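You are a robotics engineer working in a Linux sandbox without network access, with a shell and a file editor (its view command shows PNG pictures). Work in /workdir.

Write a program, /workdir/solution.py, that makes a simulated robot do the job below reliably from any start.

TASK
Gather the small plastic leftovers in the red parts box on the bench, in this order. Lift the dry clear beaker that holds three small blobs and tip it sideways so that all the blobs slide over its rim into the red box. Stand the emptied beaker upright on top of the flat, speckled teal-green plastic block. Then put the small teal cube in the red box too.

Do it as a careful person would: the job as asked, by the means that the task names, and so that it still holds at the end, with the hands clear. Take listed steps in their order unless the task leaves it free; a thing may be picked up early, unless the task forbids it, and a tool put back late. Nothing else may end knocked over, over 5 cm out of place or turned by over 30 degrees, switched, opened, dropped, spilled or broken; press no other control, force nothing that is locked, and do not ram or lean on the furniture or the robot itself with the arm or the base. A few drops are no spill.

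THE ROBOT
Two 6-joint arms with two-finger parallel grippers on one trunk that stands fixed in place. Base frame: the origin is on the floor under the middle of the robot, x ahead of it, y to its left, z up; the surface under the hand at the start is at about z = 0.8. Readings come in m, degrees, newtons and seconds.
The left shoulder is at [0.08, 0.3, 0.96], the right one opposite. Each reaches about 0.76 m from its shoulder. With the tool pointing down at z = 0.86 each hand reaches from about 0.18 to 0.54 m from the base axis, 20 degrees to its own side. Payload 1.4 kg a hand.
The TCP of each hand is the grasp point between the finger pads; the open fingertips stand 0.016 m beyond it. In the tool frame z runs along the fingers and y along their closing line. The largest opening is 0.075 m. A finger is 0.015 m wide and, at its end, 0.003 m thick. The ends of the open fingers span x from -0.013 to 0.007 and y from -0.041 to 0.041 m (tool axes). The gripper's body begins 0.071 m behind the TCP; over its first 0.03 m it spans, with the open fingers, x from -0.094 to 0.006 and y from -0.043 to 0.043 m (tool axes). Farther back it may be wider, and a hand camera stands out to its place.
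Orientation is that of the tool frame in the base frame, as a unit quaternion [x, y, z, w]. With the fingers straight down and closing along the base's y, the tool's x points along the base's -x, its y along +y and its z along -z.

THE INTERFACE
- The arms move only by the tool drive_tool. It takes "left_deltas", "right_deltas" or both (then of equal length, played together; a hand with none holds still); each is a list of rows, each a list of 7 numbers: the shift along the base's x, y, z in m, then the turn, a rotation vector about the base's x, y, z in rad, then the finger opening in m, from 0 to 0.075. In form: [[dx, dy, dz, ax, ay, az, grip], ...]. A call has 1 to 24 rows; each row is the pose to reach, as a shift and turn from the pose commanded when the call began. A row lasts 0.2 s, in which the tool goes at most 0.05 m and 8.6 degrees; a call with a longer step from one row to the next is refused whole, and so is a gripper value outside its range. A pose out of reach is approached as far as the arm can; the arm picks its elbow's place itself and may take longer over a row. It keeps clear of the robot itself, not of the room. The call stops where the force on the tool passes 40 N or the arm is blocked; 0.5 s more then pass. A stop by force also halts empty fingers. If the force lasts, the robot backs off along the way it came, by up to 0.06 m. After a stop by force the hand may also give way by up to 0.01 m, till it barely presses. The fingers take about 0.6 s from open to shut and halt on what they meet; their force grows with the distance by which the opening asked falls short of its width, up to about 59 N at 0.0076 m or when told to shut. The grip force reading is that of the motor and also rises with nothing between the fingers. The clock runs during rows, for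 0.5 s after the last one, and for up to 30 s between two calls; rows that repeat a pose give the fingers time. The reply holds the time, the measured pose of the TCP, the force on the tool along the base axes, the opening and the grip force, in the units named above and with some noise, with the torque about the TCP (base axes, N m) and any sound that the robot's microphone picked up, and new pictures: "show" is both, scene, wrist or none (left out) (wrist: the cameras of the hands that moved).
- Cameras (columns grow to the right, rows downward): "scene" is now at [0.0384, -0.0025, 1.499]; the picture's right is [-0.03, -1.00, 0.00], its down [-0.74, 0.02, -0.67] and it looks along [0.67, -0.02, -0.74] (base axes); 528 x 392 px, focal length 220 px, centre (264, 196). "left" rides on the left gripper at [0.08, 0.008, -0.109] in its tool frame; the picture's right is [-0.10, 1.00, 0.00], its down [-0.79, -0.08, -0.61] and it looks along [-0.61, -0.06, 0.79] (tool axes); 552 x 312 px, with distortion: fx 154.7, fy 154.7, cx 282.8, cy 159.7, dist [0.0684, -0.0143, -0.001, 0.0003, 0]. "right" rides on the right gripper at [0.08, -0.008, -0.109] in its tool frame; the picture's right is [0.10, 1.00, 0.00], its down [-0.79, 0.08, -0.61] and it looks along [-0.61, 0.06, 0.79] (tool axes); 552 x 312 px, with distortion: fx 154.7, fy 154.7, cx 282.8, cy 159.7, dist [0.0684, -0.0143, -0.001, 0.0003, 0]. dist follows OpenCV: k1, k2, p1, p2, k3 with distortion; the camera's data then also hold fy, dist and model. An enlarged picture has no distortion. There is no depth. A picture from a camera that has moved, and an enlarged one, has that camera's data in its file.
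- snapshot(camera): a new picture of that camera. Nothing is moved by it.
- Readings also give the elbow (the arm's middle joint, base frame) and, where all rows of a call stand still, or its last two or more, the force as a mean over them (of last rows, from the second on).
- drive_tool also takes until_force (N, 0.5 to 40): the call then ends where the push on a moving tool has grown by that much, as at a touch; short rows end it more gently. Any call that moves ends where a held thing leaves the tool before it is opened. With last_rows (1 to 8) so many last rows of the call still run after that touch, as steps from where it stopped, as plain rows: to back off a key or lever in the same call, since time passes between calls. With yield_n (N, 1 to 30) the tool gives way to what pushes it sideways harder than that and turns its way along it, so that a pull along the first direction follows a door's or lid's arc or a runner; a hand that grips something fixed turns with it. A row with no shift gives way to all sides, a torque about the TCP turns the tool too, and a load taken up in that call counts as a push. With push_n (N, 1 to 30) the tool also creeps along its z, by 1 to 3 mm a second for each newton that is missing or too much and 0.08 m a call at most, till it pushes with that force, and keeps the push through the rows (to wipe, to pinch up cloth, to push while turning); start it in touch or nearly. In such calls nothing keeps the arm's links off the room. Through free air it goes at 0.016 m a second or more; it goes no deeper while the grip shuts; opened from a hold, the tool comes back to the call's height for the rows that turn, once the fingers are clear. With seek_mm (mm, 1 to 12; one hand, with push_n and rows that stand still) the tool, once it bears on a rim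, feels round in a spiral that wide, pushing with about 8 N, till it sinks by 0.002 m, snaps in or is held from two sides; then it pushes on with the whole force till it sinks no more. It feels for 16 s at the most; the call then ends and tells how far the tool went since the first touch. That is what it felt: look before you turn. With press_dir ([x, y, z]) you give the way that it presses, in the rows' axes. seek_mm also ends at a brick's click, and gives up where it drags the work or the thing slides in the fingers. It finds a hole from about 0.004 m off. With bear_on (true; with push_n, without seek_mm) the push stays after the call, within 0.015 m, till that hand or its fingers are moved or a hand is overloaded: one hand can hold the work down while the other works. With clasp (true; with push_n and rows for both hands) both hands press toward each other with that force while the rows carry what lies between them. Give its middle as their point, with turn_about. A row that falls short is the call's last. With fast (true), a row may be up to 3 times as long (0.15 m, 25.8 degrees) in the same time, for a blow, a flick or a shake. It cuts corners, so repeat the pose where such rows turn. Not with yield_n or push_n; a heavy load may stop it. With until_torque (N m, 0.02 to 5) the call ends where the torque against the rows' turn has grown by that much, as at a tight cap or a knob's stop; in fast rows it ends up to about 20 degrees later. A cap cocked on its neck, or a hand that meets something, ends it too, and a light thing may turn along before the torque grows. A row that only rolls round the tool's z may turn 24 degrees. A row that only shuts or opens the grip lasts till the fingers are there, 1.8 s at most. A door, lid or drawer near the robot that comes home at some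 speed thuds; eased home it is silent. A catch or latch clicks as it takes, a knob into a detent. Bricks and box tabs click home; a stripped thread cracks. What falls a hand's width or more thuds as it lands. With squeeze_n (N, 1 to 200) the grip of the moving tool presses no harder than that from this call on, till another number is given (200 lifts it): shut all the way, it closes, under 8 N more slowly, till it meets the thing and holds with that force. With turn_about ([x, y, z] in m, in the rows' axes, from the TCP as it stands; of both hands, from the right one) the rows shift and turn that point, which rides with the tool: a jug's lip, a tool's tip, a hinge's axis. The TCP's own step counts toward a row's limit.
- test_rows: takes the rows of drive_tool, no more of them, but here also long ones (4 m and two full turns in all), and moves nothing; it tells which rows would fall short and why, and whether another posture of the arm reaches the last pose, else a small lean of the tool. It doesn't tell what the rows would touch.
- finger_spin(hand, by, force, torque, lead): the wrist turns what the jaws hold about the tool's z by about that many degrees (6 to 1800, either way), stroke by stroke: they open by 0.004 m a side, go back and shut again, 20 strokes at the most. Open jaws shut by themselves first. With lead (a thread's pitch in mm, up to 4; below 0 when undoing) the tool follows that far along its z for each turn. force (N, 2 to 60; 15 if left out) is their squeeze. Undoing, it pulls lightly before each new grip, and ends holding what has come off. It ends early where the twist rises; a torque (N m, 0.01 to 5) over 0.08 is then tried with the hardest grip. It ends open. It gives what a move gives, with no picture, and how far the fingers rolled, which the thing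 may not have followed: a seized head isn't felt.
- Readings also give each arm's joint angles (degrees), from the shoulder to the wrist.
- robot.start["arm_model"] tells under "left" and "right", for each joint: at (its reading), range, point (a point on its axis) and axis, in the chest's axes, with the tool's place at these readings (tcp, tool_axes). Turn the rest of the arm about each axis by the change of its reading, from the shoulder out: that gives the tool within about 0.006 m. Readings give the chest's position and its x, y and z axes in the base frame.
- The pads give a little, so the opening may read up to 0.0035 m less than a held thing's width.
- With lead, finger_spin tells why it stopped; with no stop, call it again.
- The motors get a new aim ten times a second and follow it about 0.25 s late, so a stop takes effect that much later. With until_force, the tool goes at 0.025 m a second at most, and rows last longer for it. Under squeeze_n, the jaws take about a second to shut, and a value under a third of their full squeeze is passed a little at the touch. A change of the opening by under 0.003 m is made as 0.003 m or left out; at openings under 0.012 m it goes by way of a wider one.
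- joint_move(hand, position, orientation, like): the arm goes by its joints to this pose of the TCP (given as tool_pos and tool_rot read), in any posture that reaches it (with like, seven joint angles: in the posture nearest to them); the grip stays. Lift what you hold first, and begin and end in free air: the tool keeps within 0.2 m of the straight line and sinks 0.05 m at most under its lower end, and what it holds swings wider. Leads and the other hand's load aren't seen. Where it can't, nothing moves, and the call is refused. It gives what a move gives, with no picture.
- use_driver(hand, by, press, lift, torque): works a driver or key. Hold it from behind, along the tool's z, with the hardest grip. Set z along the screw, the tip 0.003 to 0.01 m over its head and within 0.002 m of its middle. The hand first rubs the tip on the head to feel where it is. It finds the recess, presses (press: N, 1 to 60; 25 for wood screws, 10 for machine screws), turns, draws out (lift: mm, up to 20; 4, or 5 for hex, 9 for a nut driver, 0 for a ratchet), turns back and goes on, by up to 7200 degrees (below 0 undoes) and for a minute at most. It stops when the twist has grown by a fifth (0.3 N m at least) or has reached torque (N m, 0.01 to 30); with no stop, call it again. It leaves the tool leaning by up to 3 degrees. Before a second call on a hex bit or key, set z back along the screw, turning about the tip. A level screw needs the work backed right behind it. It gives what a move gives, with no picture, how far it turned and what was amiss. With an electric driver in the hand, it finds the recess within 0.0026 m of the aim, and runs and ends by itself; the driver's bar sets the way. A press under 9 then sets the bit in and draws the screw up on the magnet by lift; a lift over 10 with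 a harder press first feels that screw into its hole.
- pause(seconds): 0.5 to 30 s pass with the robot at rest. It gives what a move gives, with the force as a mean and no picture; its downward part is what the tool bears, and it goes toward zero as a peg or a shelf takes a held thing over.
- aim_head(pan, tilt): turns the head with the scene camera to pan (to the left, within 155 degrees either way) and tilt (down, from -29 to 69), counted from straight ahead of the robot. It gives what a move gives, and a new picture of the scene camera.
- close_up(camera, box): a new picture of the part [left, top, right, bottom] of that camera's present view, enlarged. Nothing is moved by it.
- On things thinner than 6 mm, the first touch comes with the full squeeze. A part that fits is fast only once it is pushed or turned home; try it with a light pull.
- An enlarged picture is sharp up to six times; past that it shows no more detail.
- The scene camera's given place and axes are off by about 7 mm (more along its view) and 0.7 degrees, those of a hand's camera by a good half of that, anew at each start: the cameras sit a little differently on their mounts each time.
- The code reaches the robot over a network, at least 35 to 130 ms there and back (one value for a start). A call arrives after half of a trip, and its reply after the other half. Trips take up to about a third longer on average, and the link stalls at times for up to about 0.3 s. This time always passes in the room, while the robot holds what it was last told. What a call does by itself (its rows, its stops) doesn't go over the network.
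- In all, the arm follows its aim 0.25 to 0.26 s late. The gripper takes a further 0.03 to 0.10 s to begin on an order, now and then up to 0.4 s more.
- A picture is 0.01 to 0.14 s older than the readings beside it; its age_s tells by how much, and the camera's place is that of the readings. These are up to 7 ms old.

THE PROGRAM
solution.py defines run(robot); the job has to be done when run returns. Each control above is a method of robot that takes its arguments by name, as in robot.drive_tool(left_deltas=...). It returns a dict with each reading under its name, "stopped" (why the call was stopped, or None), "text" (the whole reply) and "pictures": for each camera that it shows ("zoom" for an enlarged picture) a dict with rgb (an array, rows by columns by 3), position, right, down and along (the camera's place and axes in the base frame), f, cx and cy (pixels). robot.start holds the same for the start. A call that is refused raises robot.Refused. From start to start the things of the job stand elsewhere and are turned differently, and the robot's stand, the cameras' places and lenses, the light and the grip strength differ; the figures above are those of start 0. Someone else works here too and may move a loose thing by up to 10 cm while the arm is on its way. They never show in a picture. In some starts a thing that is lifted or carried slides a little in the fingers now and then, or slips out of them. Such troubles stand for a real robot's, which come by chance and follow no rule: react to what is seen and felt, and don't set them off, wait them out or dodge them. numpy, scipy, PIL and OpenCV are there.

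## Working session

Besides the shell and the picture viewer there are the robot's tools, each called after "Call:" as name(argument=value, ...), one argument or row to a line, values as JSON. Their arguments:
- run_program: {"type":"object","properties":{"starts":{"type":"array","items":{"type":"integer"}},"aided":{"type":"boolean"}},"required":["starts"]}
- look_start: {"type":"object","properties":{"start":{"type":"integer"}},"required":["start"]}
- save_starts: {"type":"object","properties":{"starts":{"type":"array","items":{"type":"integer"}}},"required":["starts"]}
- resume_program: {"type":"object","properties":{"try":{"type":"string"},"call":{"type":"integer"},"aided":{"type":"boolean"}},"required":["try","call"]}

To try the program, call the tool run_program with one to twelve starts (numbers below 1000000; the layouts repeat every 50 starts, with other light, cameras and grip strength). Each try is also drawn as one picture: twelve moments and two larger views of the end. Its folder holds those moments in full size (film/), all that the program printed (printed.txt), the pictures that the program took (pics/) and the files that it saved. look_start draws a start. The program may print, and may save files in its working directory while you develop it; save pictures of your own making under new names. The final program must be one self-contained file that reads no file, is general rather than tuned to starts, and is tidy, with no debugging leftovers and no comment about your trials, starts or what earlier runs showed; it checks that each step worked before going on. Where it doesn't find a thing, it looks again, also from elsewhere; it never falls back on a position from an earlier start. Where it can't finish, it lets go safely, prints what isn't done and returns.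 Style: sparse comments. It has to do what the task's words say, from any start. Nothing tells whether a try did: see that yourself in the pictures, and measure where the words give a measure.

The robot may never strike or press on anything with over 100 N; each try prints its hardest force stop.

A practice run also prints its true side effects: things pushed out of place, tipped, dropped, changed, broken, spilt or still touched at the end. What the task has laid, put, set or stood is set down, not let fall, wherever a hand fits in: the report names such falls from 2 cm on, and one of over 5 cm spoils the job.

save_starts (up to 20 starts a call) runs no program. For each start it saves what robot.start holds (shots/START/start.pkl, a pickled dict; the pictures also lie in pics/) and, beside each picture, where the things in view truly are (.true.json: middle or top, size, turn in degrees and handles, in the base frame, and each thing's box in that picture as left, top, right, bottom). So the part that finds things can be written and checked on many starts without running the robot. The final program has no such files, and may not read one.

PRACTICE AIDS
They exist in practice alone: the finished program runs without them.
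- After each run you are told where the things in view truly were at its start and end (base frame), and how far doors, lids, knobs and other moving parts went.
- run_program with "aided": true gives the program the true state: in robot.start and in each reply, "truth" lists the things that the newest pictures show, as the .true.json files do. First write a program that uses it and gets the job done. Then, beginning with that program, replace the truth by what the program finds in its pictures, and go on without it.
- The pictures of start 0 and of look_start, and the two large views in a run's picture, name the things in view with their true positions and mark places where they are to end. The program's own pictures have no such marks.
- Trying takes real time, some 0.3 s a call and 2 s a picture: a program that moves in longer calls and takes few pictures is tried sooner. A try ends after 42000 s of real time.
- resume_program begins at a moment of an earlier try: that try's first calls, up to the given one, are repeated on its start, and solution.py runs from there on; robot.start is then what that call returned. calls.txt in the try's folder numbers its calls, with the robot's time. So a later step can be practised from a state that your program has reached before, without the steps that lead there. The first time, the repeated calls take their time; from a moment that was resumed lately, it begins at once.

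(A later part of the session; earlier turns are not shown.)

```bash
cd /workdir && cat src/a_kin.py src/b_vision.py
```

```text
"""Pours the blobs from the beaker into the red box, stands the beaker on the block and puts the cube in the box."""
from collections import defaultdict, namedtuple

import cv2
import numpy as np
from scipy.spatial.transform import Rotation

UP = np.array([0.0, 0.0, 1.0])
BENCH = 0.8
SIDE = {"left": 1.0, "right": -1.0}
UPPER, FORE, FORE_BEND, WRIST = 0.264, 0.2522, np.radians(13.76), 0.074
WRIST_TO_TCP = np.array([0.0441, 0.0, 0.1664])
JOINT_LO = np.array([-148.0, -88.0, 13.76, -88.0, 2.0, -118.0])
JOINT_HI = np.array([173.0, 118.0, 175.0, 88.0, 178.0, 118.0])
OPEN = 0.075


# ---------------------------------------------------------------- geometry

def turn(vector):
    """Rotation matrices of rotation vectors in degrees."""
    v = np.radians(np.asarray(vector, float))
    return Rotation.from_rotvec(v.reshape(-1, 3)).as_matrix().reshape(v.shape[:-1] + (3, 3))


def turn_between(first, second):
    """Rotation vectors in degrees that take the first frames to the second."""
    R = second @ np.swapaxes(first, -1, -2)
    return np.degrees(Rotation.from_matrix(R.reshape(-1, 3, 3)).as_rotvec()).reshape(R.shape[:-1])


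def heading(deg):
    a = np.radians(deg)
    return np.stack([np.cos(a), np.sin(a), 0 * a], -1)


def azimuth(v):
    return np.degrees(np.arctan2(v[..., 1], v[..., 0]))


def length(v):
    return np.linalg.norm(v, axis=-1)


def apply(R, v):
    return (R @ np.asarray(v)[..., None])[..., 0]


def combinations(*axes):
    return [g.ravel() for g in np.meshgrid(*[np.asarray(a, float) for a in axes], indexing="ij")]


def tool_frame(yaw, pitch):
    """The fingers point toward yaw, pitch degrees under the horizon, and close along a level line."""
    return turn(np.multiply.outer(yaw, UP)) @ turn(np.multiply.outer(90.0 + np.asarray(pitch), [0, 1, 0]))


def shoulder(hand):
    return np.array([0.06, 0.3 * SIDE[hand], 0.96])


def joints(hand, p, R):
    s = SIDE[hand]
    w = p - R @ WRIST_TO_TCP - shoulder(hand)
    out = heading(azimuth(w))
    z = R[..., 2]
    pitch = (np.arctan2((z * out).sum(-1), z[..., 2]) + 0.5) % (2 * np.pi) - 0.5
    yaw = np.arcsin(np.clip((z * np.cross(UP, out)).sum(-1), -1, 1))
    x0 = out * np.cos(pitch)[..., None] - UP * np.sin(pitch)[..., None]
    roll = np.arctan2(-(R[..., 1] * x0).sum(-1), (R[..., 0] * x0).sum(-1))
    r = length(w[..., :2]) - 0.02 - WRIST * np.sin(pitch)
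    h = w[..., 2] - WRIST * np.cos(pitch)
    bend = np.arccos(np.clip((r * r + h * h - UPPER ** 2 - FORE ** 2) / (2 * UPPER * FORE), -1, 1))
    lift = np.arctan2(r, h) - np.arctan2(FORE * np.sin(bend), UPPER + FORE * np.cos(bend))
    elbow = bend + FORE_BEND
    swing = -s * np.radians(azimuth(w))
    return np.degrees(np.stack([swing, lift, elbow, pitch - lift - elbow, np.pi / 2 + s * yaw, -s * roll], -1))


def links(hand, q):
    """Places of the elbow and of the two wrist joints."""
    out = heading(-SIDE[hand] * q[..., 0])
    slopes = np.radians(np.cumsum(q[..., 1:4], -1)) - [0, FORE_BEND, 0]
    steps = out[..., None, :] * np.sin(slopes)[..., None] + UP * np.cos(slopes)[..., None]
    return (shoulder(hand) + 0.02 * out)[..., None, :] + np.cumsum(steps * [[UPPER], [FORE], [WRIST]], -2)


def forward(hand, q):
    s = SIDE[hand]
    R = (tool_frame(-s * q[..., 0], q[..., 1:4].sum(-1) - 90)
         @ turn(np.multiply.outer(s * (90 - q[..., 4]), [1, 0, 0])) @ turn(np.multiply.outer(-s * q[..., 5], UP)))
    return links(hand, q)[..., 2, :] + R @ WRIST_TO_TCP, R


def rounded(sx, sy, r, z):
    corner = r * heading(np.arange(0, 91, 22.5)) + [sx / 2 - r, sy / 2 - r, z]
    half = np.concatenate([corner, corner[::-1] * [-1, 1, 1]])
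    return np.concatenate([half, half * [-1, -1, 1]])


def cuboid(sx, sy, h):
    return np.array([[x * sx / 2, y * sy / 2, z] for z in (0, h) for x in (-1, 1) for y in (-1, 1)])


def cylinder(radius, heights):
    return np.concatenate([radius * heading(np.arange(0, 360, 30)) + z * UP for z in heights])


def placed(points, pose):
    return points @ turn(pose[2] * UP).T + [pose[0], pose[1], BENCH]


def unplaced(points, pose):
    return (points - [pose[0], pose[1], BENCH]) @ turn(pose[2] * UP)


SIZE = {"box": (0.156, 0.206, 0.06), "block": (0.1, 0.07, 0.022), "cube": (0.025, 0.025, 0.025)}
SHAPE = {
    "box": np.concatenate([rounded(0.156, 0.206, 0.015, 0.06), rounded(0.156, 0.206, 0.015, 0.056),
                           cuboid(0.129, 0.179, 0)[:4]]),
    "block": cuboid(*SIZE["block"]),
    "cube": cuboid(*SIZE["cube"]),
}
BOX_FLOOR, BLOCK_TOP = 0.003, SIZE["block"][2]
RADIUS, RIM_RADIUS, RIM = 0.035, 0.0347, 0.094
THINGS = ("box", "block", "cube", "beaker")
REACH = {"box": 0.8, "block": 0.75, "cube": 0.71, "beaker": 0.78}
FINGER_EDGES = np.array([
    [[-0.047, 0.0395, -0.030], [-0.012, 0.0386, 0.016]],
    [[0.005, 0.0401, 0.016], [0.005, 0.045, -0.0114]],
    [[0.005, 0.045, -0.0114], [0.005, 0.0636, -0.056]],
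])


# ---------------------------------------------------------------- pictures

def sample(image, uv):
    at = np.nan_to_num(uv, nan=-9.0).astype(np.float32).reshape(-1, uv.shape[-2], 2) - 0.5
    out = cv2.remap(image, at, None, cv2.INTER_LINEAR, borderMode=cv2.BORDER_CONSTANT, borderValue=(np.nan,) * 4)
    return out.reshape(uv.shape[:-1] + image.shape[2:])


def grid(middle, half, step):
    """A level square of points; rows run along x and columns along y."""
    s = np.arange(-half, half + step / 2, step)
    return np.stack(np.broadcast_arrays(s[:, None], s[None], 0.0), -1) + middle


def disc(width):
    return cv2.getStructuringElement(cv2.MORPH_ELLIPSE, (int(width) | 1,) * 2)


class View:
    """An undistorted picture with its colour maps; position and axes are corrected as the estimate improves."""

    def __init__(self, picture, camera, tool=None, gains=1.0):
        self.camera, self.tool = camera, tool
        self.f, self.centre = picture["f"], np.array([picture["cx"], picture["cy"]])
        self.position = np.array(picture["position"], float)
        self.axes = np.stack([picture[k] for k in ("right", "down", "along")], 1).astype(float)
        self.given = self.position, self.axes
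        rgb = (np.asarray(picture["rgb"]) * gains).astype(np.float32)
        if picture.get("dist") is not None:
            K = np.array([[self.f, 0, self.centre[0] - 0.5], [0, picture["fy"], self.centre[1] - 0.5], [0, 0, 1]])
            u, v = cv2.initUndistortRectifyMap(K, np.asarray(picture["dist"], float), None, K, rgb.shape[1::-1],
                                               cv2.CV_32FC1)
            rgb = sample(rgb, np.dstack([u, v]) + 0.5)
        self.rgb = rgb
        smooth = cv2.GaussianBlur(rgb, (0, 0), 0.7)
        self.chroma = smooth / (smooth.sum(-1, keepdims=True) + 12.0)
        r, g, b = cv2.split(self.chroma)
        teal = np.clip((np.minimum(g, b) - r + 0.02) / 0.2, 0, 1)
        self.score = {"box": np.clip((r - g - 0.08) / 0.34, 0, 1), "block": teal, "cube": teal,
                      "fingers": np.clip(1.4 - smooth.max(-1) / 116, 0, 1)}
        self.grey = np.log(smooth.mean(-1) + 8)
        self.wood = ((r - b > 0.08) & (r - g > 0.02) & (r - g < 0.14) & (smooth[..., 0] > 50)).astype(np.float32)

    def depth(self, points):
        return (points - self.position) @ self.axes[:, 2]

    def project(self, points):
        d = (points - self.position) @ self.axes
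        return self.centre + self.f * d[..., :2] / np.maximum(d[..., 2:], 1e-3)

    def on_plane(self, uv, z):
        ray = self.axes @ np.append((uv - self.centre) / self.f, 1.0)
        return self.position + ray * (z - self.position[2]) / min(ray[2], -1e-3)

    def at(self, image, points):
        return sample(image, self.project(points))

    def cover(self, points):
        """Mask of the pixels within the hull of these points."""
        mask = np.zeros(self.grey.shape, np.uint8)
        if self.depth(points).min() > 0.02:
            cv2.fillConvexPoly(mask, cv2.convexHull(self.project(points).astype(np.int32)), 1)
        return mask > 0

    def veil(self, mask):
        for image in (self.wood, self.score["box"], self.score["block"]):
            image[mask] = np.nan

    def dark_parts(self):
        dark = (self.score["fingers"] > 0.6) & (self.score["box"] < 0.2) & (self.score["block"] < 0.35)
        return cv2.dilate(cv2.erode(dark.astype(np.uint8), np.ones((7, 7), np.uint8)), np.ones((13, 13), np.uint8)) > 0

    def normals(self, points, tangents):
        t = self.project(points + 1e-4 * tangents) - self.project(points)
        return np.stack([t[:, 1], -t[:, 0]], 1) / (length(t)[:, None] + 1e-12)

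    def outline(self, name, pose):
        """Points on the thing's silhouette and the tangents there, in its own frame."""
        corners = SHAPE[name]
        rays = placed(corners, pose) - self.position
        ahead = rays.mean(0) / length(rays.mean(0))
        right = np.cross(ahead, self.axes[:, 1])
        flat = rays @ np.c_[right, np.cross(ahead, right)] / np.maximum(rays @ ahead, 1e-3)[:, None]
        hull = cv2.convexHull(flat.astype(np.float32), returnPoints=False)[:, 0]
        gap = max(4 * length(rays.mean(0)) / self.f, sum(SIZE[name][:2]) / 60)
        points, tangents = [np.zeros((0, 3))], [np.zeros((0, 3))]
        for start, end in zip(corners[hull], corners[np.roll(hull, -1)]):
            count = int(round(length(end - start) / gap))
            under_lip = abs(end[2] - start[2]) > 0.04
            if count and not under_lip:
                points.append(start + (np.arange(count)[:, None] + 0.5) / count * (end - start))
                tangents.append(np.tile(end - start, (count, 1)))
        return np.concatenate(points), np.concatenate(tangents)

    def edges(self, name, uv, normals, reach):
        """How far along each normal the thing's colour ends; nan where it shows no edge."""
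        s = np.arange(-reach - 2, reach + 2.01, 0.5)
        score = sample(self.score[name], uv[:, None] + s[:, None] * normals[:, None])
        fall = np.nan_to_num(score[:, :-4] - score[:, 4:])
        best = (fall * (1 - 0.4 * (s[2:-2] / (reach + 1)) ** 2)).argmax(1)
        offset = np.where(fall[np.arange(len(uv)), best] > 0.2, s[2:-2][best], np.nan)
        for _ in range(2):
            colours = sample(self.rgb, uv[:, None] + (offset[:, None] + np.arange(-3, 3.01, 0.5))[..., None]
                             * normals[:, None])
            colours = colours - colours[:, -2:].mean(1, keepdims=True)
            inner = colours[:, :2].mean(1, keepdims=True)
            share = (colours * inner).sum(-1) / ((inner ** 2).sum(-1) + 1e-3)
            shift = 0.5 * share[:, 1:-1].sum(1) - 2.75
            offset = np.where(np.abs(shift) < 2.5, offset + shift, np.nan)
        return offset

    def ridges(self, uv, normals, reach, width):
        """How far along each normal a thin dark line lies; nan where there is none."""
        side = int(round(4 * width))
        s = np.arange(-int(4 * reach) - side, int(4 * reach) + side + 1) / 4
        grey = sample(self.grey, uv[:, None] + s[:, None] * normals[:, None])
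        dip = np.nan_to_num(np.minimum(grey[:, :-2 * side], grey[:, 2 * side:]) - grey[:, side:-side])
        return np.where(dip.max(1) > 0.08, s[side:-side][dip.argmax(1)], np.nan)

    def dark_lines(self, points):
        grey = self.at(self.grey, points)
        filled = np.nan_to_num(grey, nan=0.0)
        return np.where(np.isnan(grey), 0, cv2.morphologyEx(filled, cv2.MORPH_BLACKHAT, np.ones((7, 7), np.uint8)))


def white_balance(picture):
    """Gains for red, green and blue that give the bench its usual colour."""
    view = View(picture, None)
    seen = view.at(view.chroma, grid([0.52, 0.0, BENCH], 0.25, 0.005) * [1, 2, 1]).reshape(-1, 3)
    seen = seen[(seen[:, 0] - seen[:, 2] > 0.05) & (seen[:, 0] - seen[:, 1] < 0.2) & (seen[:, 0] > seen[:, 1])]
    if len(seen) < 200:
        return np.ones(3)
    gains = np.array([0.395, 0.334, 0.242]) / np.median(seen, 0)
    return gains / gains.mean()


def reach_to(p):
    return min(length(p[:2] - shoulder(hand)[:2]) for hand in SIDE)


def within_reach(p, name):
    return p[0] > 0.15 and reach_to(p) < REACH[name]


def over(p, name, pose, margin=0.0):
    local = unplaced(np.array([p[0], p[1], BENCH]), pose)
    return bool(np.all(np.abs(local[:2]) < np.array(SIZE[name][:2]) / 2 + margin))


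def centroid(polygon):
    m = cv2.moments(polygon)
    return np.array([m["m10"], m["m01"]]) / max(m["m00"], 1e-6)


def find_solids(view, name):
    """Poses at which the thing's silhouette covers a patch of its colour; good fits in easy reach come first."""
    mask = (np.nan_to_num(view.score[name]) > (0.55 if name == "box" else 0.42)).astype(np.uint8)
    masks = [cv2.morphologyEx(mask, cv2.MORPH_OPEN, np.ones((3, 3), np.uint8))]
    if name == "block":  # a beaker on top cuts it into pieces
        masks.append(cv2.morphologyEx(masks[0], cv2.MORPH_CLOSE, np.ones((int(0.03 * view.f) | 1,) * 2, np.uint8)))
    height, found = BENCH + SIZE[name][2] / 2, []
    for contour in [c for m in masks for c in cv2.findContours(m, cv2.RETR_EXTERNAL, cv2.CHAIN_APPROX_SIMPLE)[0]]:
        corners = (contour[:, 0, None] + [[0, 0], [0, 1], [1, 0], [1, 1]]).reshape(-1, 2)
        patch = cv2.convexHull(corners.astype(np.float32))
        middle = view.on_plane(centroid(patch), height)
        if cv2.contourArea(contour) < 25 or not within_reach(middle, name):
            continue
        fits = []
        for yaw in np.arange(0.0, 180.0, 5.0):
            pose = np.array([middle[0], middle[1], yaw])
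            for _ in range(3):
                shape = cv2.convexHull(view.project(placed(SHAPE[name], pose)).astype(np.float32))
                pose[:2] += (middle - view.on_plane(centroid(shape), height))[:2]
            common = cv2.intersectConvexConvex(patch, shape)[0]
            fits.append((common / (cv2.contourArea(patch) + cv2.contourArea(shape) - common), pose))
        found.append(max(fits, key=lambda fit: fit[0]))
    found.sort(key=lambda fit: 2 * max(reach_to(fit[1]) - 0.6, 0) - fit[0])
    return [pose for overlap, pose in found if overlap > 0.7]


def find_rims(view, middle, half, height):
    """Middles of the dark rings of the beaker's size at this height, with their strength, best first."""
    step = 0.001
    points = grid([middle[0], middle[1], height], half, step)
    dark = cv2.dilate(np.minimum(view.dark_lines(points), 0.45), np.ones((2, 2), np.uint8))
    ring = grid(np.zeros(3), 0.038, step)
    on_ring = np.abs(length(ring) - RIM_RADIUS) < step
    arcs = [on_ring & (azimuth(ring) % 360 // 30 == k) for k in range(12)]
    arcs = np.sort([cv2.filter2D(dark, -1, arc / arc.sum(), borderType=cv2.BORDER_CONSTANT) for arc in arcs], 0)
    strength = arcs[2:8].mean(0) - cv2.blur(dark, (51, 51))
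    peaks = (strength == cv2.dilate(strength, np.ones((41, 41), np.uint8))) & (strength > 0.06)
    return sorted(zip(strength[peaks], points[peaks]), key=lambda rim: -rim[0])


def blob_area(view, foot):
    """Area in mm2 of small orange or dark spots on the bottom of a beaker that stands at foot."""
    points = grid(foot + 0.006 * UP, 0.04, 0.0005)
    r, g, _ = cv2.split(np.nan_to_num(view.at(view.chroma, points)))
    orange = cv2.morphologyEx(r - g, cv2.MORPH_TOPHAT, disc(29)) > 0.12
    dark = cv2.morphologyEx(np.nan_to_num(view.at(view.grey, points)), cv2.MORPH_BLACKHAT, disc(29)) > 0.5
    inside = length((points - foot)[..., :2]) < 0.031
    return 0.25 * np.sum((orange | dark) & inside)


def spots(view):
    """How much each pixel's colour differs from what lies round it, once the thin white print is rubbed out."""
    tone = (46 * np.log(np.clip(np.nan_to_num(view.rgb), 1, 255))).astype(np.uint8)
    tone = cv2.morphologyEx(tone, cv2.MORPH_OPEN, disc(0.035 * view.f))
    near, wide = [cv2.medianBlur(tone, int(size * view.f) | 1) / 46 for size in (0.02, 0.16)]
    return (near - wide).astype(np.float32)


def lasting_spot(first, second, points):
    """Strength of the clearest spot among these points that two views show alike against different backgrounds."""
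    a, b = spots(first), spots(second)
    r, g, blue = cv2.split(second.chroma)
    box = (r - g > 0.1) & (g - blue < 0.03)
    alike = ((a * b).sum(-1) > 0) & (length(first.chroma - second.chroma) < 0.05) & ~box
    return (cv2.erode(np.minimum(length(a), length(b)) * alike, disc(0.02 * second.f)) * second.cover(points)).max()


def find_spout(view, rim):
    angles = np.arange(0.0, 360.0, 3.0)
    radii = np.arange(0.029, 0.0451, 0.0005)
    dark = view.dark_lines(rim + heading(angles)[:, None] * radii[:, None])
    dark = np.minimum(dark, 0.5)
    bulge = dark[:, (radii > 0.0368) & (radii < 0.0405)].mean(1) - 0.5 * dark[:, np.abs(radii - 0.034) < 0.001].mean(1)
    near, wide = [sum(np.roll(bulge, k) for k in range(-n, n + 1)) / (2 * n + 1) for n in (2, 8)]
    return angles[np.argmax(near - wide)]


def glass_contours():
    """Points, tangents and kinds (rim, near and far edge of the bottom, two walls) of a beaker seen along x."""
    arcs = [heading(np.arange(*span)) for span in ((0, 360, 10.0), (120, 241, 6.0), (-60, 61, 10.0))]
    rise = np.linspace(0.008, 0.088, 20)[:, None] * UP
    points = [arc * r + z * UP for arc, r, z in zip(arcs, (RIM_RADIUS, 0.034, 0.033), (RIM, 0.0005, 0.003))]
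    points += [0.0345 * heading(a) + rise for a in (104, 256)]
    tangents = [np.cross(UP, arc) for arc in arcs] + [UP + 0 * rise] * 2
    return np.concatenate(points), np.concatenate(tangents), np.repeat(range(5), list(map(len, points)))


def line_maps(view):
    """Per pixel: the doubled direction across a line, near unit length where one stands out, and its darkness."""
    tone = cv2.GaussianBlur(np.log(np.nan_to_num(view.rgb) + 20), (0, 0), 0.7)
    gx, gy = cv2.Sobel(tone, -1, 1, 0), cv2.Sobel(tone, -1, 0, 1)
    J = np.dstack([c.sum(-1) for c in (gx * gx - gy * gy, 2 * gx * gy, gx * gx + gy * gy)])
    J = cv2.GaussianBlur(J, (0, 0), 0.8)
    dark = cv2.morphologyEx(np.nan_to_num(view.grey), cv2.MORPH_BLACKHAT, np.ones((9, 9), np.uint8))
    return np.dstack([J[..., :2] / (J[..., 2:] + 3 * np.median(J[..., 2]) + 1e-9), np.minimum(2 * dark, 1)])


def fit_glass(view, foot, axes, shift_sd, turn_sd):
    """Foot and axes of the beaker near this guess, and how clearly its contours show there."""
    points, tangents, kind = glass_contours()
    maps, pivot = line_maps(view), 0.066 * UP
    rng, mean, spread = np.random.default_rng(0), np.zeros(5), 1.5 * np.eye(5)
    for blur, count in ((3, 4000), (2, 1500), (1.3, 1000), (0.8, 1000), (0.8, 600)):
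        z = rng.multivariate_normal(mean, spread, count)
        frames = axes @ turn(np.c_[z[:, 3:] * turn_sd, np.zeros(count)])
        feet = foot + (z[:, :3] * shift_sd + pivot) @ axes.T - frames @ pivot
        uv, beyond = [view.project(feet[:, None] + q @ np.swapaxes(frames, 1, 2))
                      for q in (points, points + 1e-4 * tangents)]
        tx, ty = np.moveaxis((beyond - uv) / (length(beyond - uv)[..., None] + 1e-12), -1, 0)
        seen = np.nan_to_num(sample(cv2.GaussianBlur(maps, (0, 0), blur), uv))
        along = seen[..., 0] * (ty * ty - tx * tx) - seen[..., 1] * 2 * tx * ty
        best = np.argsort(0.5 * (z ** 2).sum(1) - (along + (kind == 1) * seen[..., 2]).sum(1))[:30]
        mean, spread = z[best].mean(0), 1.5 * np.cov(z[best].T)
    return feet[best[0]], frames[best[0]], along[best[0]].mean()
```

```bash
cd /workdir && cat src/c_belief.py src/d_plan.py
```

```text
# ---------------------------------------------------------------- estimation

JOINT_SD = [0.7, 1.7, 1.7, 2.7, 1.7, 2.7]
MOUNT_SD = [0.35] * 3 + [0.003] * 3
LOCAL_SD = [0.3] * 3 + [0.002] * 3
FOUND_SD = [0.02, 0.02, 10.0]
PRIOR_SD = {"scene": [0.5] * 3 + [0.006] * 3, "blur": [0.4], **{name: FOUND_SD for name in THINGS},
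            **{f"{hand} {part}": sd for hand in SIDE
               for part, sd in (("joints", JOINT_SD), ("mount", MOUNT_SD), ("local", LOCAL_SD))}}
Shares = namedtuple("Shares", "confirmed bare count")


class Belief:
    """Gaussian estimate of the things' poses and of how far the cameras and hands are from their readings.

    A hand's error is a set of joint offsets plus a local remainder that fades as the arm moves on.
    """

    def __init__(self):
        ends = np.cumsum([len(sd) for sd in PRIOR_SD.values()])
        self.index = {key: np.arange(end - len(sd), end) for (key, sd), end in zip(PRIOR_SD.items(), ends)}
        self.x = np.zeros(ends[-1])
        self.P = np.diag(np.concatenate(list(PRIOR_SD.values())) ** 2)
        self.posture = {}
        self.beaker_base = 0.0

    def __getitem__(self, key):
        return self.x[self.index[key]]

    def foot(self, name):
        return placed((name == "beaker") * self.beaker_base * UP, self[name])

    def fade(self, key, kept):
        i = self.index[key]
        self.x[i] *= kept
        self.P[i] *= kept
        self.P[:, i] *= kept
        self.P[i, i] += (1 - kept ** 2) * np.square(PRIOR_SD[key])

    def restart(self, key, value):
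        self.fade(key, 0.0)
        self.x[self.index[key]] = value

    def doubt_hands(self):
        for hand in SIDE:
            self.fade(hand + " local", 0.0)
            self.fade(hand + " joints", 0.8)

    def loosen(self, name, sd):
        i = self.index[name]
        self.P[i, i] += np.square([sd, sd, 300 * sd])

    def true_pose(self, hand, p, R):
        local = self[hand + " local"]
        p, R = forward(hand, joints(hand, p, R) + self[hand + " joints"])
        return p + local[3:], turn(local[:3]) @ R

    def read_joints(self, hand, p, R):
        local = self[hand + " local"]
        return joints(hand, p - local[3:], turn(-local[:3]) @ R) - self[hand + " joints"]

    def aim(self, view):
        """Corrects the view's camera; returns the true pose of its hand."""
        position, axes = view.given
        if view.camera == "scene":
            view.position, view.axes = position + self["scene"][3:], turn(self["scene"][:3]) @ axes
            return None
        (p0, R0), mount = view.tool, self[view.camera + " mount"]
        p, R = self.true_pose(view.camera, p0, R0)
        view.position, view.axes = p + R @ (R0.T @ (position - p0) + mount[3:]), R @ turn(mount[:3]) @ R0.T @ axes
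        return p, R

    def pixels(self, view, marks):
        tool = self.aim(view)
        return np.concatenate([view.project(tool[0] + points @ tool[1].T if name == "fingers"
                                            else placed(points, self[name])) for name, points, *_ in marks])

    def jacobian(self, view, marks):
        camera = ["scene"] if view.camera == "scene" else [f"{view.camera} {k}" for k in ("joints", "mount", "local")]
        uv = self.pixels(view, marks)
        J = np.zeros(uv.shape + self.x.shape)
        for key in camera + [mark[0] for mark in marks if mark[0] in THINGS]:
            for i, sd in zip(self.index[key], PRIOR_SD[key]):
                self.x[i] += 1e-3 * sd
                J[..., i] = (self.pixels(view, marks) - uv) / (1e-3 * sd)
                self.x[i] -= 1e-3 * sd
        self.aim(view)
        return uv, J

    def marks(self, view, names):
        """For each thing in the picture: its name, points on its contours, their normals, and pixels per metre."""
        tool, marks = self.aim(view), []
        for name in names:
            if name == "fingers":
                t = np.linspace(0.12, 0.92, 7)[:, None, None]
                points = (FINGER_EDGES[:, 0] * (1 - t) + FINGER_EDGES[:, 1] * t).reshape(-1, 3)
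                tangents = np.tile(FINGER_EDGES[:, 1] - FINGER_EDGES[:, 0], (len(t), 1))
                points, tangents = np.r_[points, points * [1, -1, 1]], np.r_[tangents, tangents * [-1, 1, -1]]
                origin, R = tool
            else:
                origin, R = placed(np.zeros(3), self[name]), turn(self[name][2] * UP)
                if name == "beaker":
                    radial = heading(np.arange(25.0, 336.0, 7.5))
                    points, tangents = RIM_RADIUS * radial + (self.beaker_base + RIM) * UP, np.cross(UP, radial)
                    lowest_eye = self.beaker_base + RIM + 0.4 * length((view.position - origin)[:2])
                else:
                    points, tangents = view.outline(name, self[name])
                    lowest_eye = SIZE[name][2] + 0.025
                if view.position[2] < BENCH + lowest_eye:
                    continue
            world = origin + points @ R.T
            image = view.score.get(name, view.grey)
            shown = np.isfinite(view.at(image, world)) & (view.depth(world) > 0.03) if len(world) else []
            if np.sum(shown) >= 4:
                marks.append((name, points[shown], view.normals(world[shown], tangents[shown] @ R.T),
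                              view.f / np.median(view.depth(world[shown]))))
        return marks

    def offsets(self, view, mark, reach):
        name, _, normals, scale = mark
        uv = self.pixels(view, [mark])
        if name == "beaker":
            return view.ridges(uv, normals, reach, 1.2 + 0.001 * scale)
        return view.edges(name, uv, normals, reach)

    def search(self, view, names):
        """Moves the estimate to the sample of its own spread that lays the silhouettes best on their colours."""
        marks = self.marks(view, [name for name in names if name in SHAPE])
        if not marks:
            return
        uv, J = self.jacobian(view, marks)
        L = np.linalg.cholesky(self.P)
        basis, size, ways = np.linalg.svd((J @ L).reshape(-1, len(L)), full_matrices=False)
        if size[0] < 2 * np.sqrt(len(uv)):
            return
        ends = np.cumsum([0] + [len(mark[1]) for mark in marks])
        rng, mean, spread = np.random.default_rng(0), np.zeros(6), 1.5 * np.eye(6)
        for blur in (4.0, 3.0, 2.0, 1.5):
            z = rng.multivariate_normal(mean, spread, 2000)
            moved = uv + (z @ (basis[:, :6] * size[:6]).T).reshape(len(z), -1, 2)
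            gain = -0.3 * (z ** 2).sum(1)
            for (name, _, normals, _), a, b in zip(marks, ends, ends[1:]):
                score = cv2.GaussianBlur(view.score[name], (0, 0), blur)
                inner, outer = [sample(score, moved[:, a:b] + k * blur * normals) for k in (-1.5, 1.5)]
                gain += np.nansum(inner - outer, 1)
            best = z[np.argsort(-gain)[:40]]
            mean, spread = best.mean(0), 1.5 * np.cov(best.T)
        self.x = self.x + L @ (mean @ ways[:6])

    def absorb(self, view, names):
        """Updates the estimate with the contours of these things in the view."""
        self.fade("blur", 0.0)
        if view.camera != "scene":
            q = joints(view.camera, *view.tool)
            self.fade(view.camera + " local", np.exp(-0.05 - length(q - self.posture.get(view.camera, q)) / 60))
            self.posture[view.camera] = q
        prior, prior_weight = self.x.copy(), np.linalg.inv(self.P)
        self.search(view, names)
        weight = prior_weight
        for reach in (10, 7, 5, 4, 3, 2, 2):
            marks = [mark for mark in self.marks(view, names) if mark[0] != "beaker" or reach <= 5]
            if not marks:
                continue
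            uv, J = self.jacobian(view, marks)
            J = np.einsum("pk,pkn->pn", np.concatenate([mark[2] for mark in marks]), J)
            blur = np.concatenate([np.full(len(mark[1]), mark[0] != "beaker") for mark in marks])
            J[:, self.index["blur"][0]] = blur
            offsets = [self.offsets(view, mark, reach) for mark in marks]
            sd = np.concatenate([np.full(len(o), np.hypot(0.3, 0.0003 * mark[3])) for o, mark in zip(offsets, marks)])
            share = np.concatenate([np.isfinite(o) / (1 + np.isfinite(o).sum() / 25) for o in offsets])
            miss, step = np.nan_to_num(np.concatenate(offsets)) - blur * self["blur"], np.zeros(len(prior))
            for tolerance in np.linspace(reach / 2, reach / 6, 4):
                w = share / sd ** 2 / (1 + ((miss - J @ step) / np.maximum(1.5 * sd, tolerance)) ** 2)
                weight = prior_weight + (J.T * w) @ J
                step = np.linalg.solve(weight, J.T @ (w * miss) - prior_weight @ (self.x - prior))
            self.x = self.x + step
        P = np.linalg.inv(weight)
        self.P = (P + P.T) / 2
        self.aim(view)

    def agreement(self, view, names):
        """For each thing in view: the share of its contour that is confirmed, and the share that shows bare bench."""
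        shares = {}
        for mark in self.marks(view, names):
            name, points, normals, scale = mark
            confirmed = np.abs(self.offsets(view, mark, 3)) < 1.0 + 0.0008 * scale
            inner = self.pixels(view, [mark]) - (2 + 0.002 * scale) * normals
            bare = sample(view.wood, inner) > 0.5 if name in SHAPE else np.zeros(1)
            shares[name] = Shares(confirmed.mean(), bare.mean(), len(points))
        return shares


# ---------------------------------------------------------------- planning

CELL = 0.0025
MAP = grid([0.5, 0.0, BENCH], 0.6, CELL)
LEVELS = (0.012, 0.025, 0.038, 0.06, 0.095, 0.12)
INNER = np.array([0.064, 0.089])
AWKWARD, UNFIT = 60, 1000
CAMERA_AT, CAMERA_TILT = np.array([0.08, 0.0, -0.109]), 37.6
CUBE_AT, RELEASE_OPENING, BACK_OFF = 0.006, 0.04, 0.074

# The TCP's place and the fingers' downward slope in the beaker's frame, whose x is where the fingers point.
Hold = namedtuple("Hold", "at pitch")
HOLDS = [Hold(np.array([-0.002, 0.0, height]), pitch)
         for pitch, height in ((20, 0.076), (23, 0.071), (26, 0.066), (32, 0.062), (38, 0.062), (46, 0.062))]
# The beaker's lip stays at a point while it tips by angle toward way, which is counted from the fingers' yaw.
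Pour = namedtuple("Pour", "lip yaw way angle")
SLIDING = 108


def gripper_spheres(opening):
    """Rows of x, y, z and radius in the tool frame that cover the fingers, the body and the camera."""
    spheres = [[0.088, 0, -0.118, 0.02], [0.055, 0, -0.138, 0.018], [0.02, 0, -0.148, 0.018],
               [-0.044, 0, -0.125, 0.038], [-0.044, 0, -0.166, 0.038]]
    for s in (-1, 1):
        spheres += [[x, s * 0.022, -0.088, 0.024] for x in (-0.016, -0.072)]
        for z, flare, count in ((0.013, 0.001, 2), (0.0, 0.003, 2), (-0.015, 0.006, 3), (-0.032, 0.013, 3),
                                (-0.05, 0.021, 4), (-0.068, 0.034, 4)):
            spheres += [[x, s * (opening / 2 + flare), z, 0.003] for x in np.linspace(0.004, 0.95 * z - 0.024, count)]
    return np.array(spheres)


def beaker_spheres(hold):
    points = (cylinder(RADIUS - 0.002, (0.003, 0.048, 0.092)) - hold.at) @ tool_frame(0.0, hold.pitch)
    return np.c_[points, np.full(len(points), 0.003)]


def has_slid(before, after):
    return length(after.at - before.at) > 0.006 or abs(after.pitch - before.pitch) > 5


def footprint(pose, size, margin=0.0):
    return np.all(np.abs(unplaced(MAP, pose)[..., :2]) < np.asarray(size[:2]) / 2 + margin, -1)


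def body_distance(hand, points):
    """Distance to the robot's shoulder and to the edge of its stand."""
    stand = length(np.maximum(points[..., [0, 2]] - [0.11, BENCH], 0)) - 0.074
    return np.minimum(length(points - shoulder(hand) + [0.028, 0, 0]) - 0.092, stand)


class Room:
    """Distances to the bench, to a map of the heights that stand on it, and to the robot's body."""

    def __init__(self, heights):
        self.fields = [(top, CELL * cv2.distanceTransform((heights <= low + 1e-6).astype(np.uint8), cv2.DIST_L2, 5))
                       for low, top in zip((0.004,) + LEVELS, LEVELS) if heights.max() > low + 1e-6]

    def distance(self, points, bench=True):
        cell = np.clip(np.rint((points[..., :2] - MAP[0, 0, :2]) / CELL).astype(int), 0, len(MAP) - 1)
        height = points[..., 2] - BENCH
        nearest = np.where(bench, height, 1.0)
        for top, field in self.fields:
            nearest = np.minimum(nearest, np.hypot(field[cell[..., 0], cell[..., 1]], np.maximum(height - top, 0)))
        return nearest

    def clearance(self, hand, p, R, spheres, bench=True):
        points = p[..., None, :] + spheres[:, :3] @ np.swapaxes(R, -1, -2)
        arm = np.array([[0, 1, 0], [0, 0.5, 0.5], [0.25, 0.75, 0], [0.5, 0.5, 0]]) @ links(hand, joints(hand, p, R))
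        gaps = np.minimum(self.distance(points, bench | (spheres[:, 3] > 0.01)), body_distance(hand, points))
        return np.minimum((gaps - spheres[:, 3]).min(-1), self.distance(arm).min(-1) - 0.045)


def shortfall(value, least, good):
    """Cost of a margin: nothing above good, 4 at least, and prohibitive below it."""
    return 4 * (np.maximum(good - value, 0) / (good - least)) ** 2 + UNFIT * (value < least)


def strain(belief, hand, p, R):
    q = belief.read_joints(hand, p, R)
    room = np.minimum(q - JOINT_LO, JOINT_HI - q)
    return (shortfall(room[..., :5].min(-1), 3, 12) + shortfall(room[..., 5], 1.5, 3)
            + shortfall(np.minimum(q[..., 2], joints(hand, p, R)[..., 2]), 27, 60))


def cheapest(cost, extra, count=400):
    """Index and cost of the best candidate; extra prices only the most promising ones."""
    order = np.argsort(cost)[:count]
    total = cost[order] + extra(order)
    return order[total.argmin()], total.min()


def stand_off(p, yaw, back=0.062):
    return p - back * heading(yaw) + 0.028 * UP


def upright(foot, yaw, hold, lean=0.0):
    """Tool pose that holds the beaker standing at foot, or leaning ahead on the edge of its bottom."""
    lift = np.multiply.outer(RADIUS * np.abs(np.sin(np.radians(lean))), UP)
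    return foot + lift + apply(tool_frame(yaw, lean - 90), hold.at), tool_frame(yaw, hold.pitch + lean)


def plan_grasp(belief, room, hand, hold, foot, spout=None, leans=(0,)):
    """Cost, yaw and lean of the hand that closes round a beaker at foot, or sets it down there."""
    dyaw, lean = combinations(np.arange(-80, 81, 4), leans)
    yaw = azimuth(foot - shoulder(hand)) + dyaw
    p, R = upright(foot, yaw, hold, lean)
    path = np.stack([p, (p + stand_off(p, yaw)) / 2, stand_off(p, yaw), stand_off(p, yaw, BACK_OFF) + 0.06 * UP])
    R = np.broadcast_to(R, path.shape + (3,))
    cost = strain(belief, hand, path, R).max(0) + (dyaw / 40) ** 2 + (lean / 2.5) ** 2
    cost += shortfall(room.clearance(hand, path, R, gripper_spheres(OPEN)).min(0), 0.007, 0.025)
    if spout is not None:
        cost += shortfall(np.abs((spout - yaw) % 180 - 90), 22, 38)
    return cost.min(), yaw[cost.argmin()], lean[cost.argmin()]


def tipped(pour, hold, angle):
    """Tool pose at this stage of the pour; the lip is lowest at the tilt at which the blobs begin to slide."""
    angle = np.asarray(angle, float)[..., None]
    beaker = turn(np.multiply.outer(pour.yaw, UP)) @ turn(angle * heading(pour.way + 90))
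    lip = pour.lip + np.maximum(SLIDING - 15 - angle, 0) / 35 * (0.06 * UP - 0.02 * heading(pour.yaw))
    lip = lip + 0.0014 * np.maximum(angle - SLIDING, 0) * UP
    return lip + apply(beaker, hold.at - RADIUS * heading(pour.way) - RIM * UP), beaker @ tool_frame(0.0, hold.pitch)


def passage(hold, way):
    """How far the gripper keeps from the line along which the blobs leave the rim and fall."""
    spheres = gripper_spheres(2 * RADIUS)
    points = hold.at + spheres[:, :3] @ tool_frame(0.0, hold.pitch).T
    beyond = points[:, 2] - RIM
    inward = 0.028 + 10 * np.maximum(beyond, 0) ** 2 - heading(way) @ points.T
    gaps = np.sqrt((heading(way + 90) @ points.T) ** 2 + np.maximum(inward, 0) ** 2 + np.minimum(beyond, 0) ** 2)
    return (gaps - spheres[:, 3]).min(-1)


def plan_pour(belief, room, hand, hold):
    """Cost and course of a pour that falls a short way onto free floor and passes clear of the lower finger."""
    box, ways = belief["box"], np.arange(-100.0, 101.0, 10.0)
    spheres = np.r_[gripper_spheres(OPEN), beaker_spheres(hold)]
    x, y, yaw, way, angle = combinations(
        np.linspace(-0.048, 0.048, 7), np.linspace(-0.072, 0.072, 9),
        azimuth(np.append(box[:2], 0) - shoulder(hand)) + np.arange(-100, 101, 10), ways, (120, 130))
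    lip, flight = placed(np.c_[x, y, 0 * x], box), 0.045 * heading(yaw + way)
    margin = np.minimum(*[(INNER - np.abs(unplaced(p, box)[:, :2])).min(1) for p in (lip, lip + flight)])
    cost = shortfall(margin, 0.012, 0.045) + (130 - angle) / 4
    cost += shortfall(room.distance(lip + 0.7 * flight, bench=False), -0.01, 0.02)
    cost += np.interp(way, ways, np.minimum(shortfall(passage(hold, ways), 0.008, 0.02), AWKWARD))

    def crowding(p, R):
        return shortfall(room.clearance(hand, p, R, spheres), 0.01, 0.024)

    def effort(p, R):
        return strain(belief, hand, p, R)

    heights = np.arange(0.075, 0.14, 0.008)
    pour = Pour((lip[:, None] + np.outer(heights, UP)).reshape(-1, 3), *np.repeat([yaw, way, angle], len(heights), 1))
    cost = (cost[:, None] + 200 * (heights - 0.075)).ravel()
    for price, stages, count in ((effort, [130], len(cost)), (effort, [35, 62, 92], 30000), (crowding, [SLIDING], 15000),
                                 (crowding, [35, 62, 92, 130], 1500)):
        keep = np.argsort(cost)[:min(count, max(1, np.sum(cost < UNFIT)))]
        pour = Pour(*[part[keep] for part in pour])
        cost = cost[keep] + np.max([price(*tipped(pour, hold, np.minimum(a, pour.angle))) for a in stages], 0)
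    return cost.min(), Pour(*[part[cost.argmin()] for part in pour])


def plan_look(belief, room, hand, target, yaw, pitch, distance, spheres, aside=0):
    """A pose near this yaw and pitch whose camera sees the target from about that far, past the fingers."""
    dyaw, dpitch, far, below, aside = combinations(np.arange(-60, 61, 15), np.arange(-24, 25, 8),
                                                   distance * np.array([1.0, 1.15, 1.3, 1.5, 1.8]),
                                                   [14, 22, 29, 35], np.unique([-aside, aside]))
    R = tool_frame(yaw + dyaw, pitch + dpitch)
    slope = pitch + dpitch - CAMERA_TILT + below
    sight = tool_frame(yaw + dyaw + aside, slope)[..., 2]
    p = target - far[:, None] * sight - R @ CAMERA_AT
    cost = (dyaw / 25) ** 2 + (dpitch / 12) ** 2 + 8 * (far / distance - 1) ** 2 + ((below - 24) / 10) ** 2
    lowest = (p[:, None] + spheres[:, :3] @ np.swapaxes(R, 1, 2))[..., 2].min(1) - BENCH
    cost += strain(belief, hand, p, R) + shortfall(lowest, 0.075, 0.125) + (np.maximum(38 - slope, 0) / 4) ** 2
    i = np.argmin(cost + shortfall(room.clearance(hand, p, R, spheres), 0.025, 0.045))
    return p[i], R[i]


def plan_pick(belief, room, hand):
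    """Cost, pose and opening of the hand that closes on two faces of the cube."""
    cube, plans = belief["cube"], []
    face, skew, pitch, back, height = combinations(cube[2] + np.arange(0, 360, 90), np.arange(-24, 25, 12),
                                                   np.arange(40, 111, 7), (-0.004, 0.002, 0.007, 0.012), (0.021, 0.028))
    R = tool_frame(face + skew, pitch)
    p = placed(np.outer(height, UP), cube) - (back + CUBE_AT * np.cos(np.radians(pitch)))[:, None] * heading(face + skew)
    path, R = np.stack([p, p + 0.03 * UP, p + 0.07 * UP]), np.stack([R] * 3)
    cost = strain(belief, hand, path, R).max(0) + (belief.read_joints(hand, p, R[0])[:, 5] / 90) ** 2
    cost += ((pitch - 75) / 25) ** 2 + (skew / 8) ** 2 + ((back - 0.002) / 0.005) ** 2 + 600 * (height - 0.021)
    width = SIZE["cube"][0] * np.sqrt(2) * np.sin(np.radians(45 + np.abs(skew)))
    for opening in (0.055, 0.046, 0.04, 0.034):
        i, total = cheapest(cost + shortfall((opening - width) / 2, 0.004, 0.014), lambda i: shortfall(
            room.clearance(hand, path[:, i], R[:, i], gripper_spheres(opening), bench=False).min(0), 0.002, 0.018), 2000)
        plans.append((total, p[i], R[0, i], opening))
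    return min(plans, key=lambda plan: plan[0])


def plan_stow(belief, room, hand, cube):
    """Cost and pose of the hand that sets the cube (its corners in the tool frame) on a free part of the floor."""
    box = belief["box"]
    radial = azimuth(np.append(box[:2], 0) - shoulder(hand))
    x, y, lift, yaw, pitch = combinations(np.linspace(-0.045, 0.045, 10), np.linspace(-0.07, 0.07, 15),
                                          (0, 0.007, 0.014, 0.024), radial + np.arange(-75, 76, 15),
                                          np.arange(35, 91, 7))
    R = tool_frame(yaw, pitch)
    corners = cube @ np.swapaxes(R, 1, 2)
    p = placed(np.c_[x, y, BOX_FLOOR + lift - corners[..., 2].min(1)], box) - corners.mean(1) * [1, 1, 0]
    beside = room.distance(placed(np.c_[x, y, BOX_FLOOR + lift + 0.008], box), bench=False) - 0.016
    cost = shortfall(beside, 0.002, 0.014) + 600 * lift + ((pitch - 75) / 40) ** 2
    path, R = np.stack([p, p + 0.035 * UP, p + 0.085 * UP]), np.stack([R] * 3)
    cost += strain(belief, hand, path, R).max(0)
    spheres = gripper_spheres(RELEASE_OPENING)
    i, cost = cheapest(cost, lambda i: shortfall(room.clearance(hand, path[:, i], R[:, i], spheres, bench=False).min(0),
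                                                 0.003, 0.016), 3000)
    return cost, p[i], R[0, i]
```

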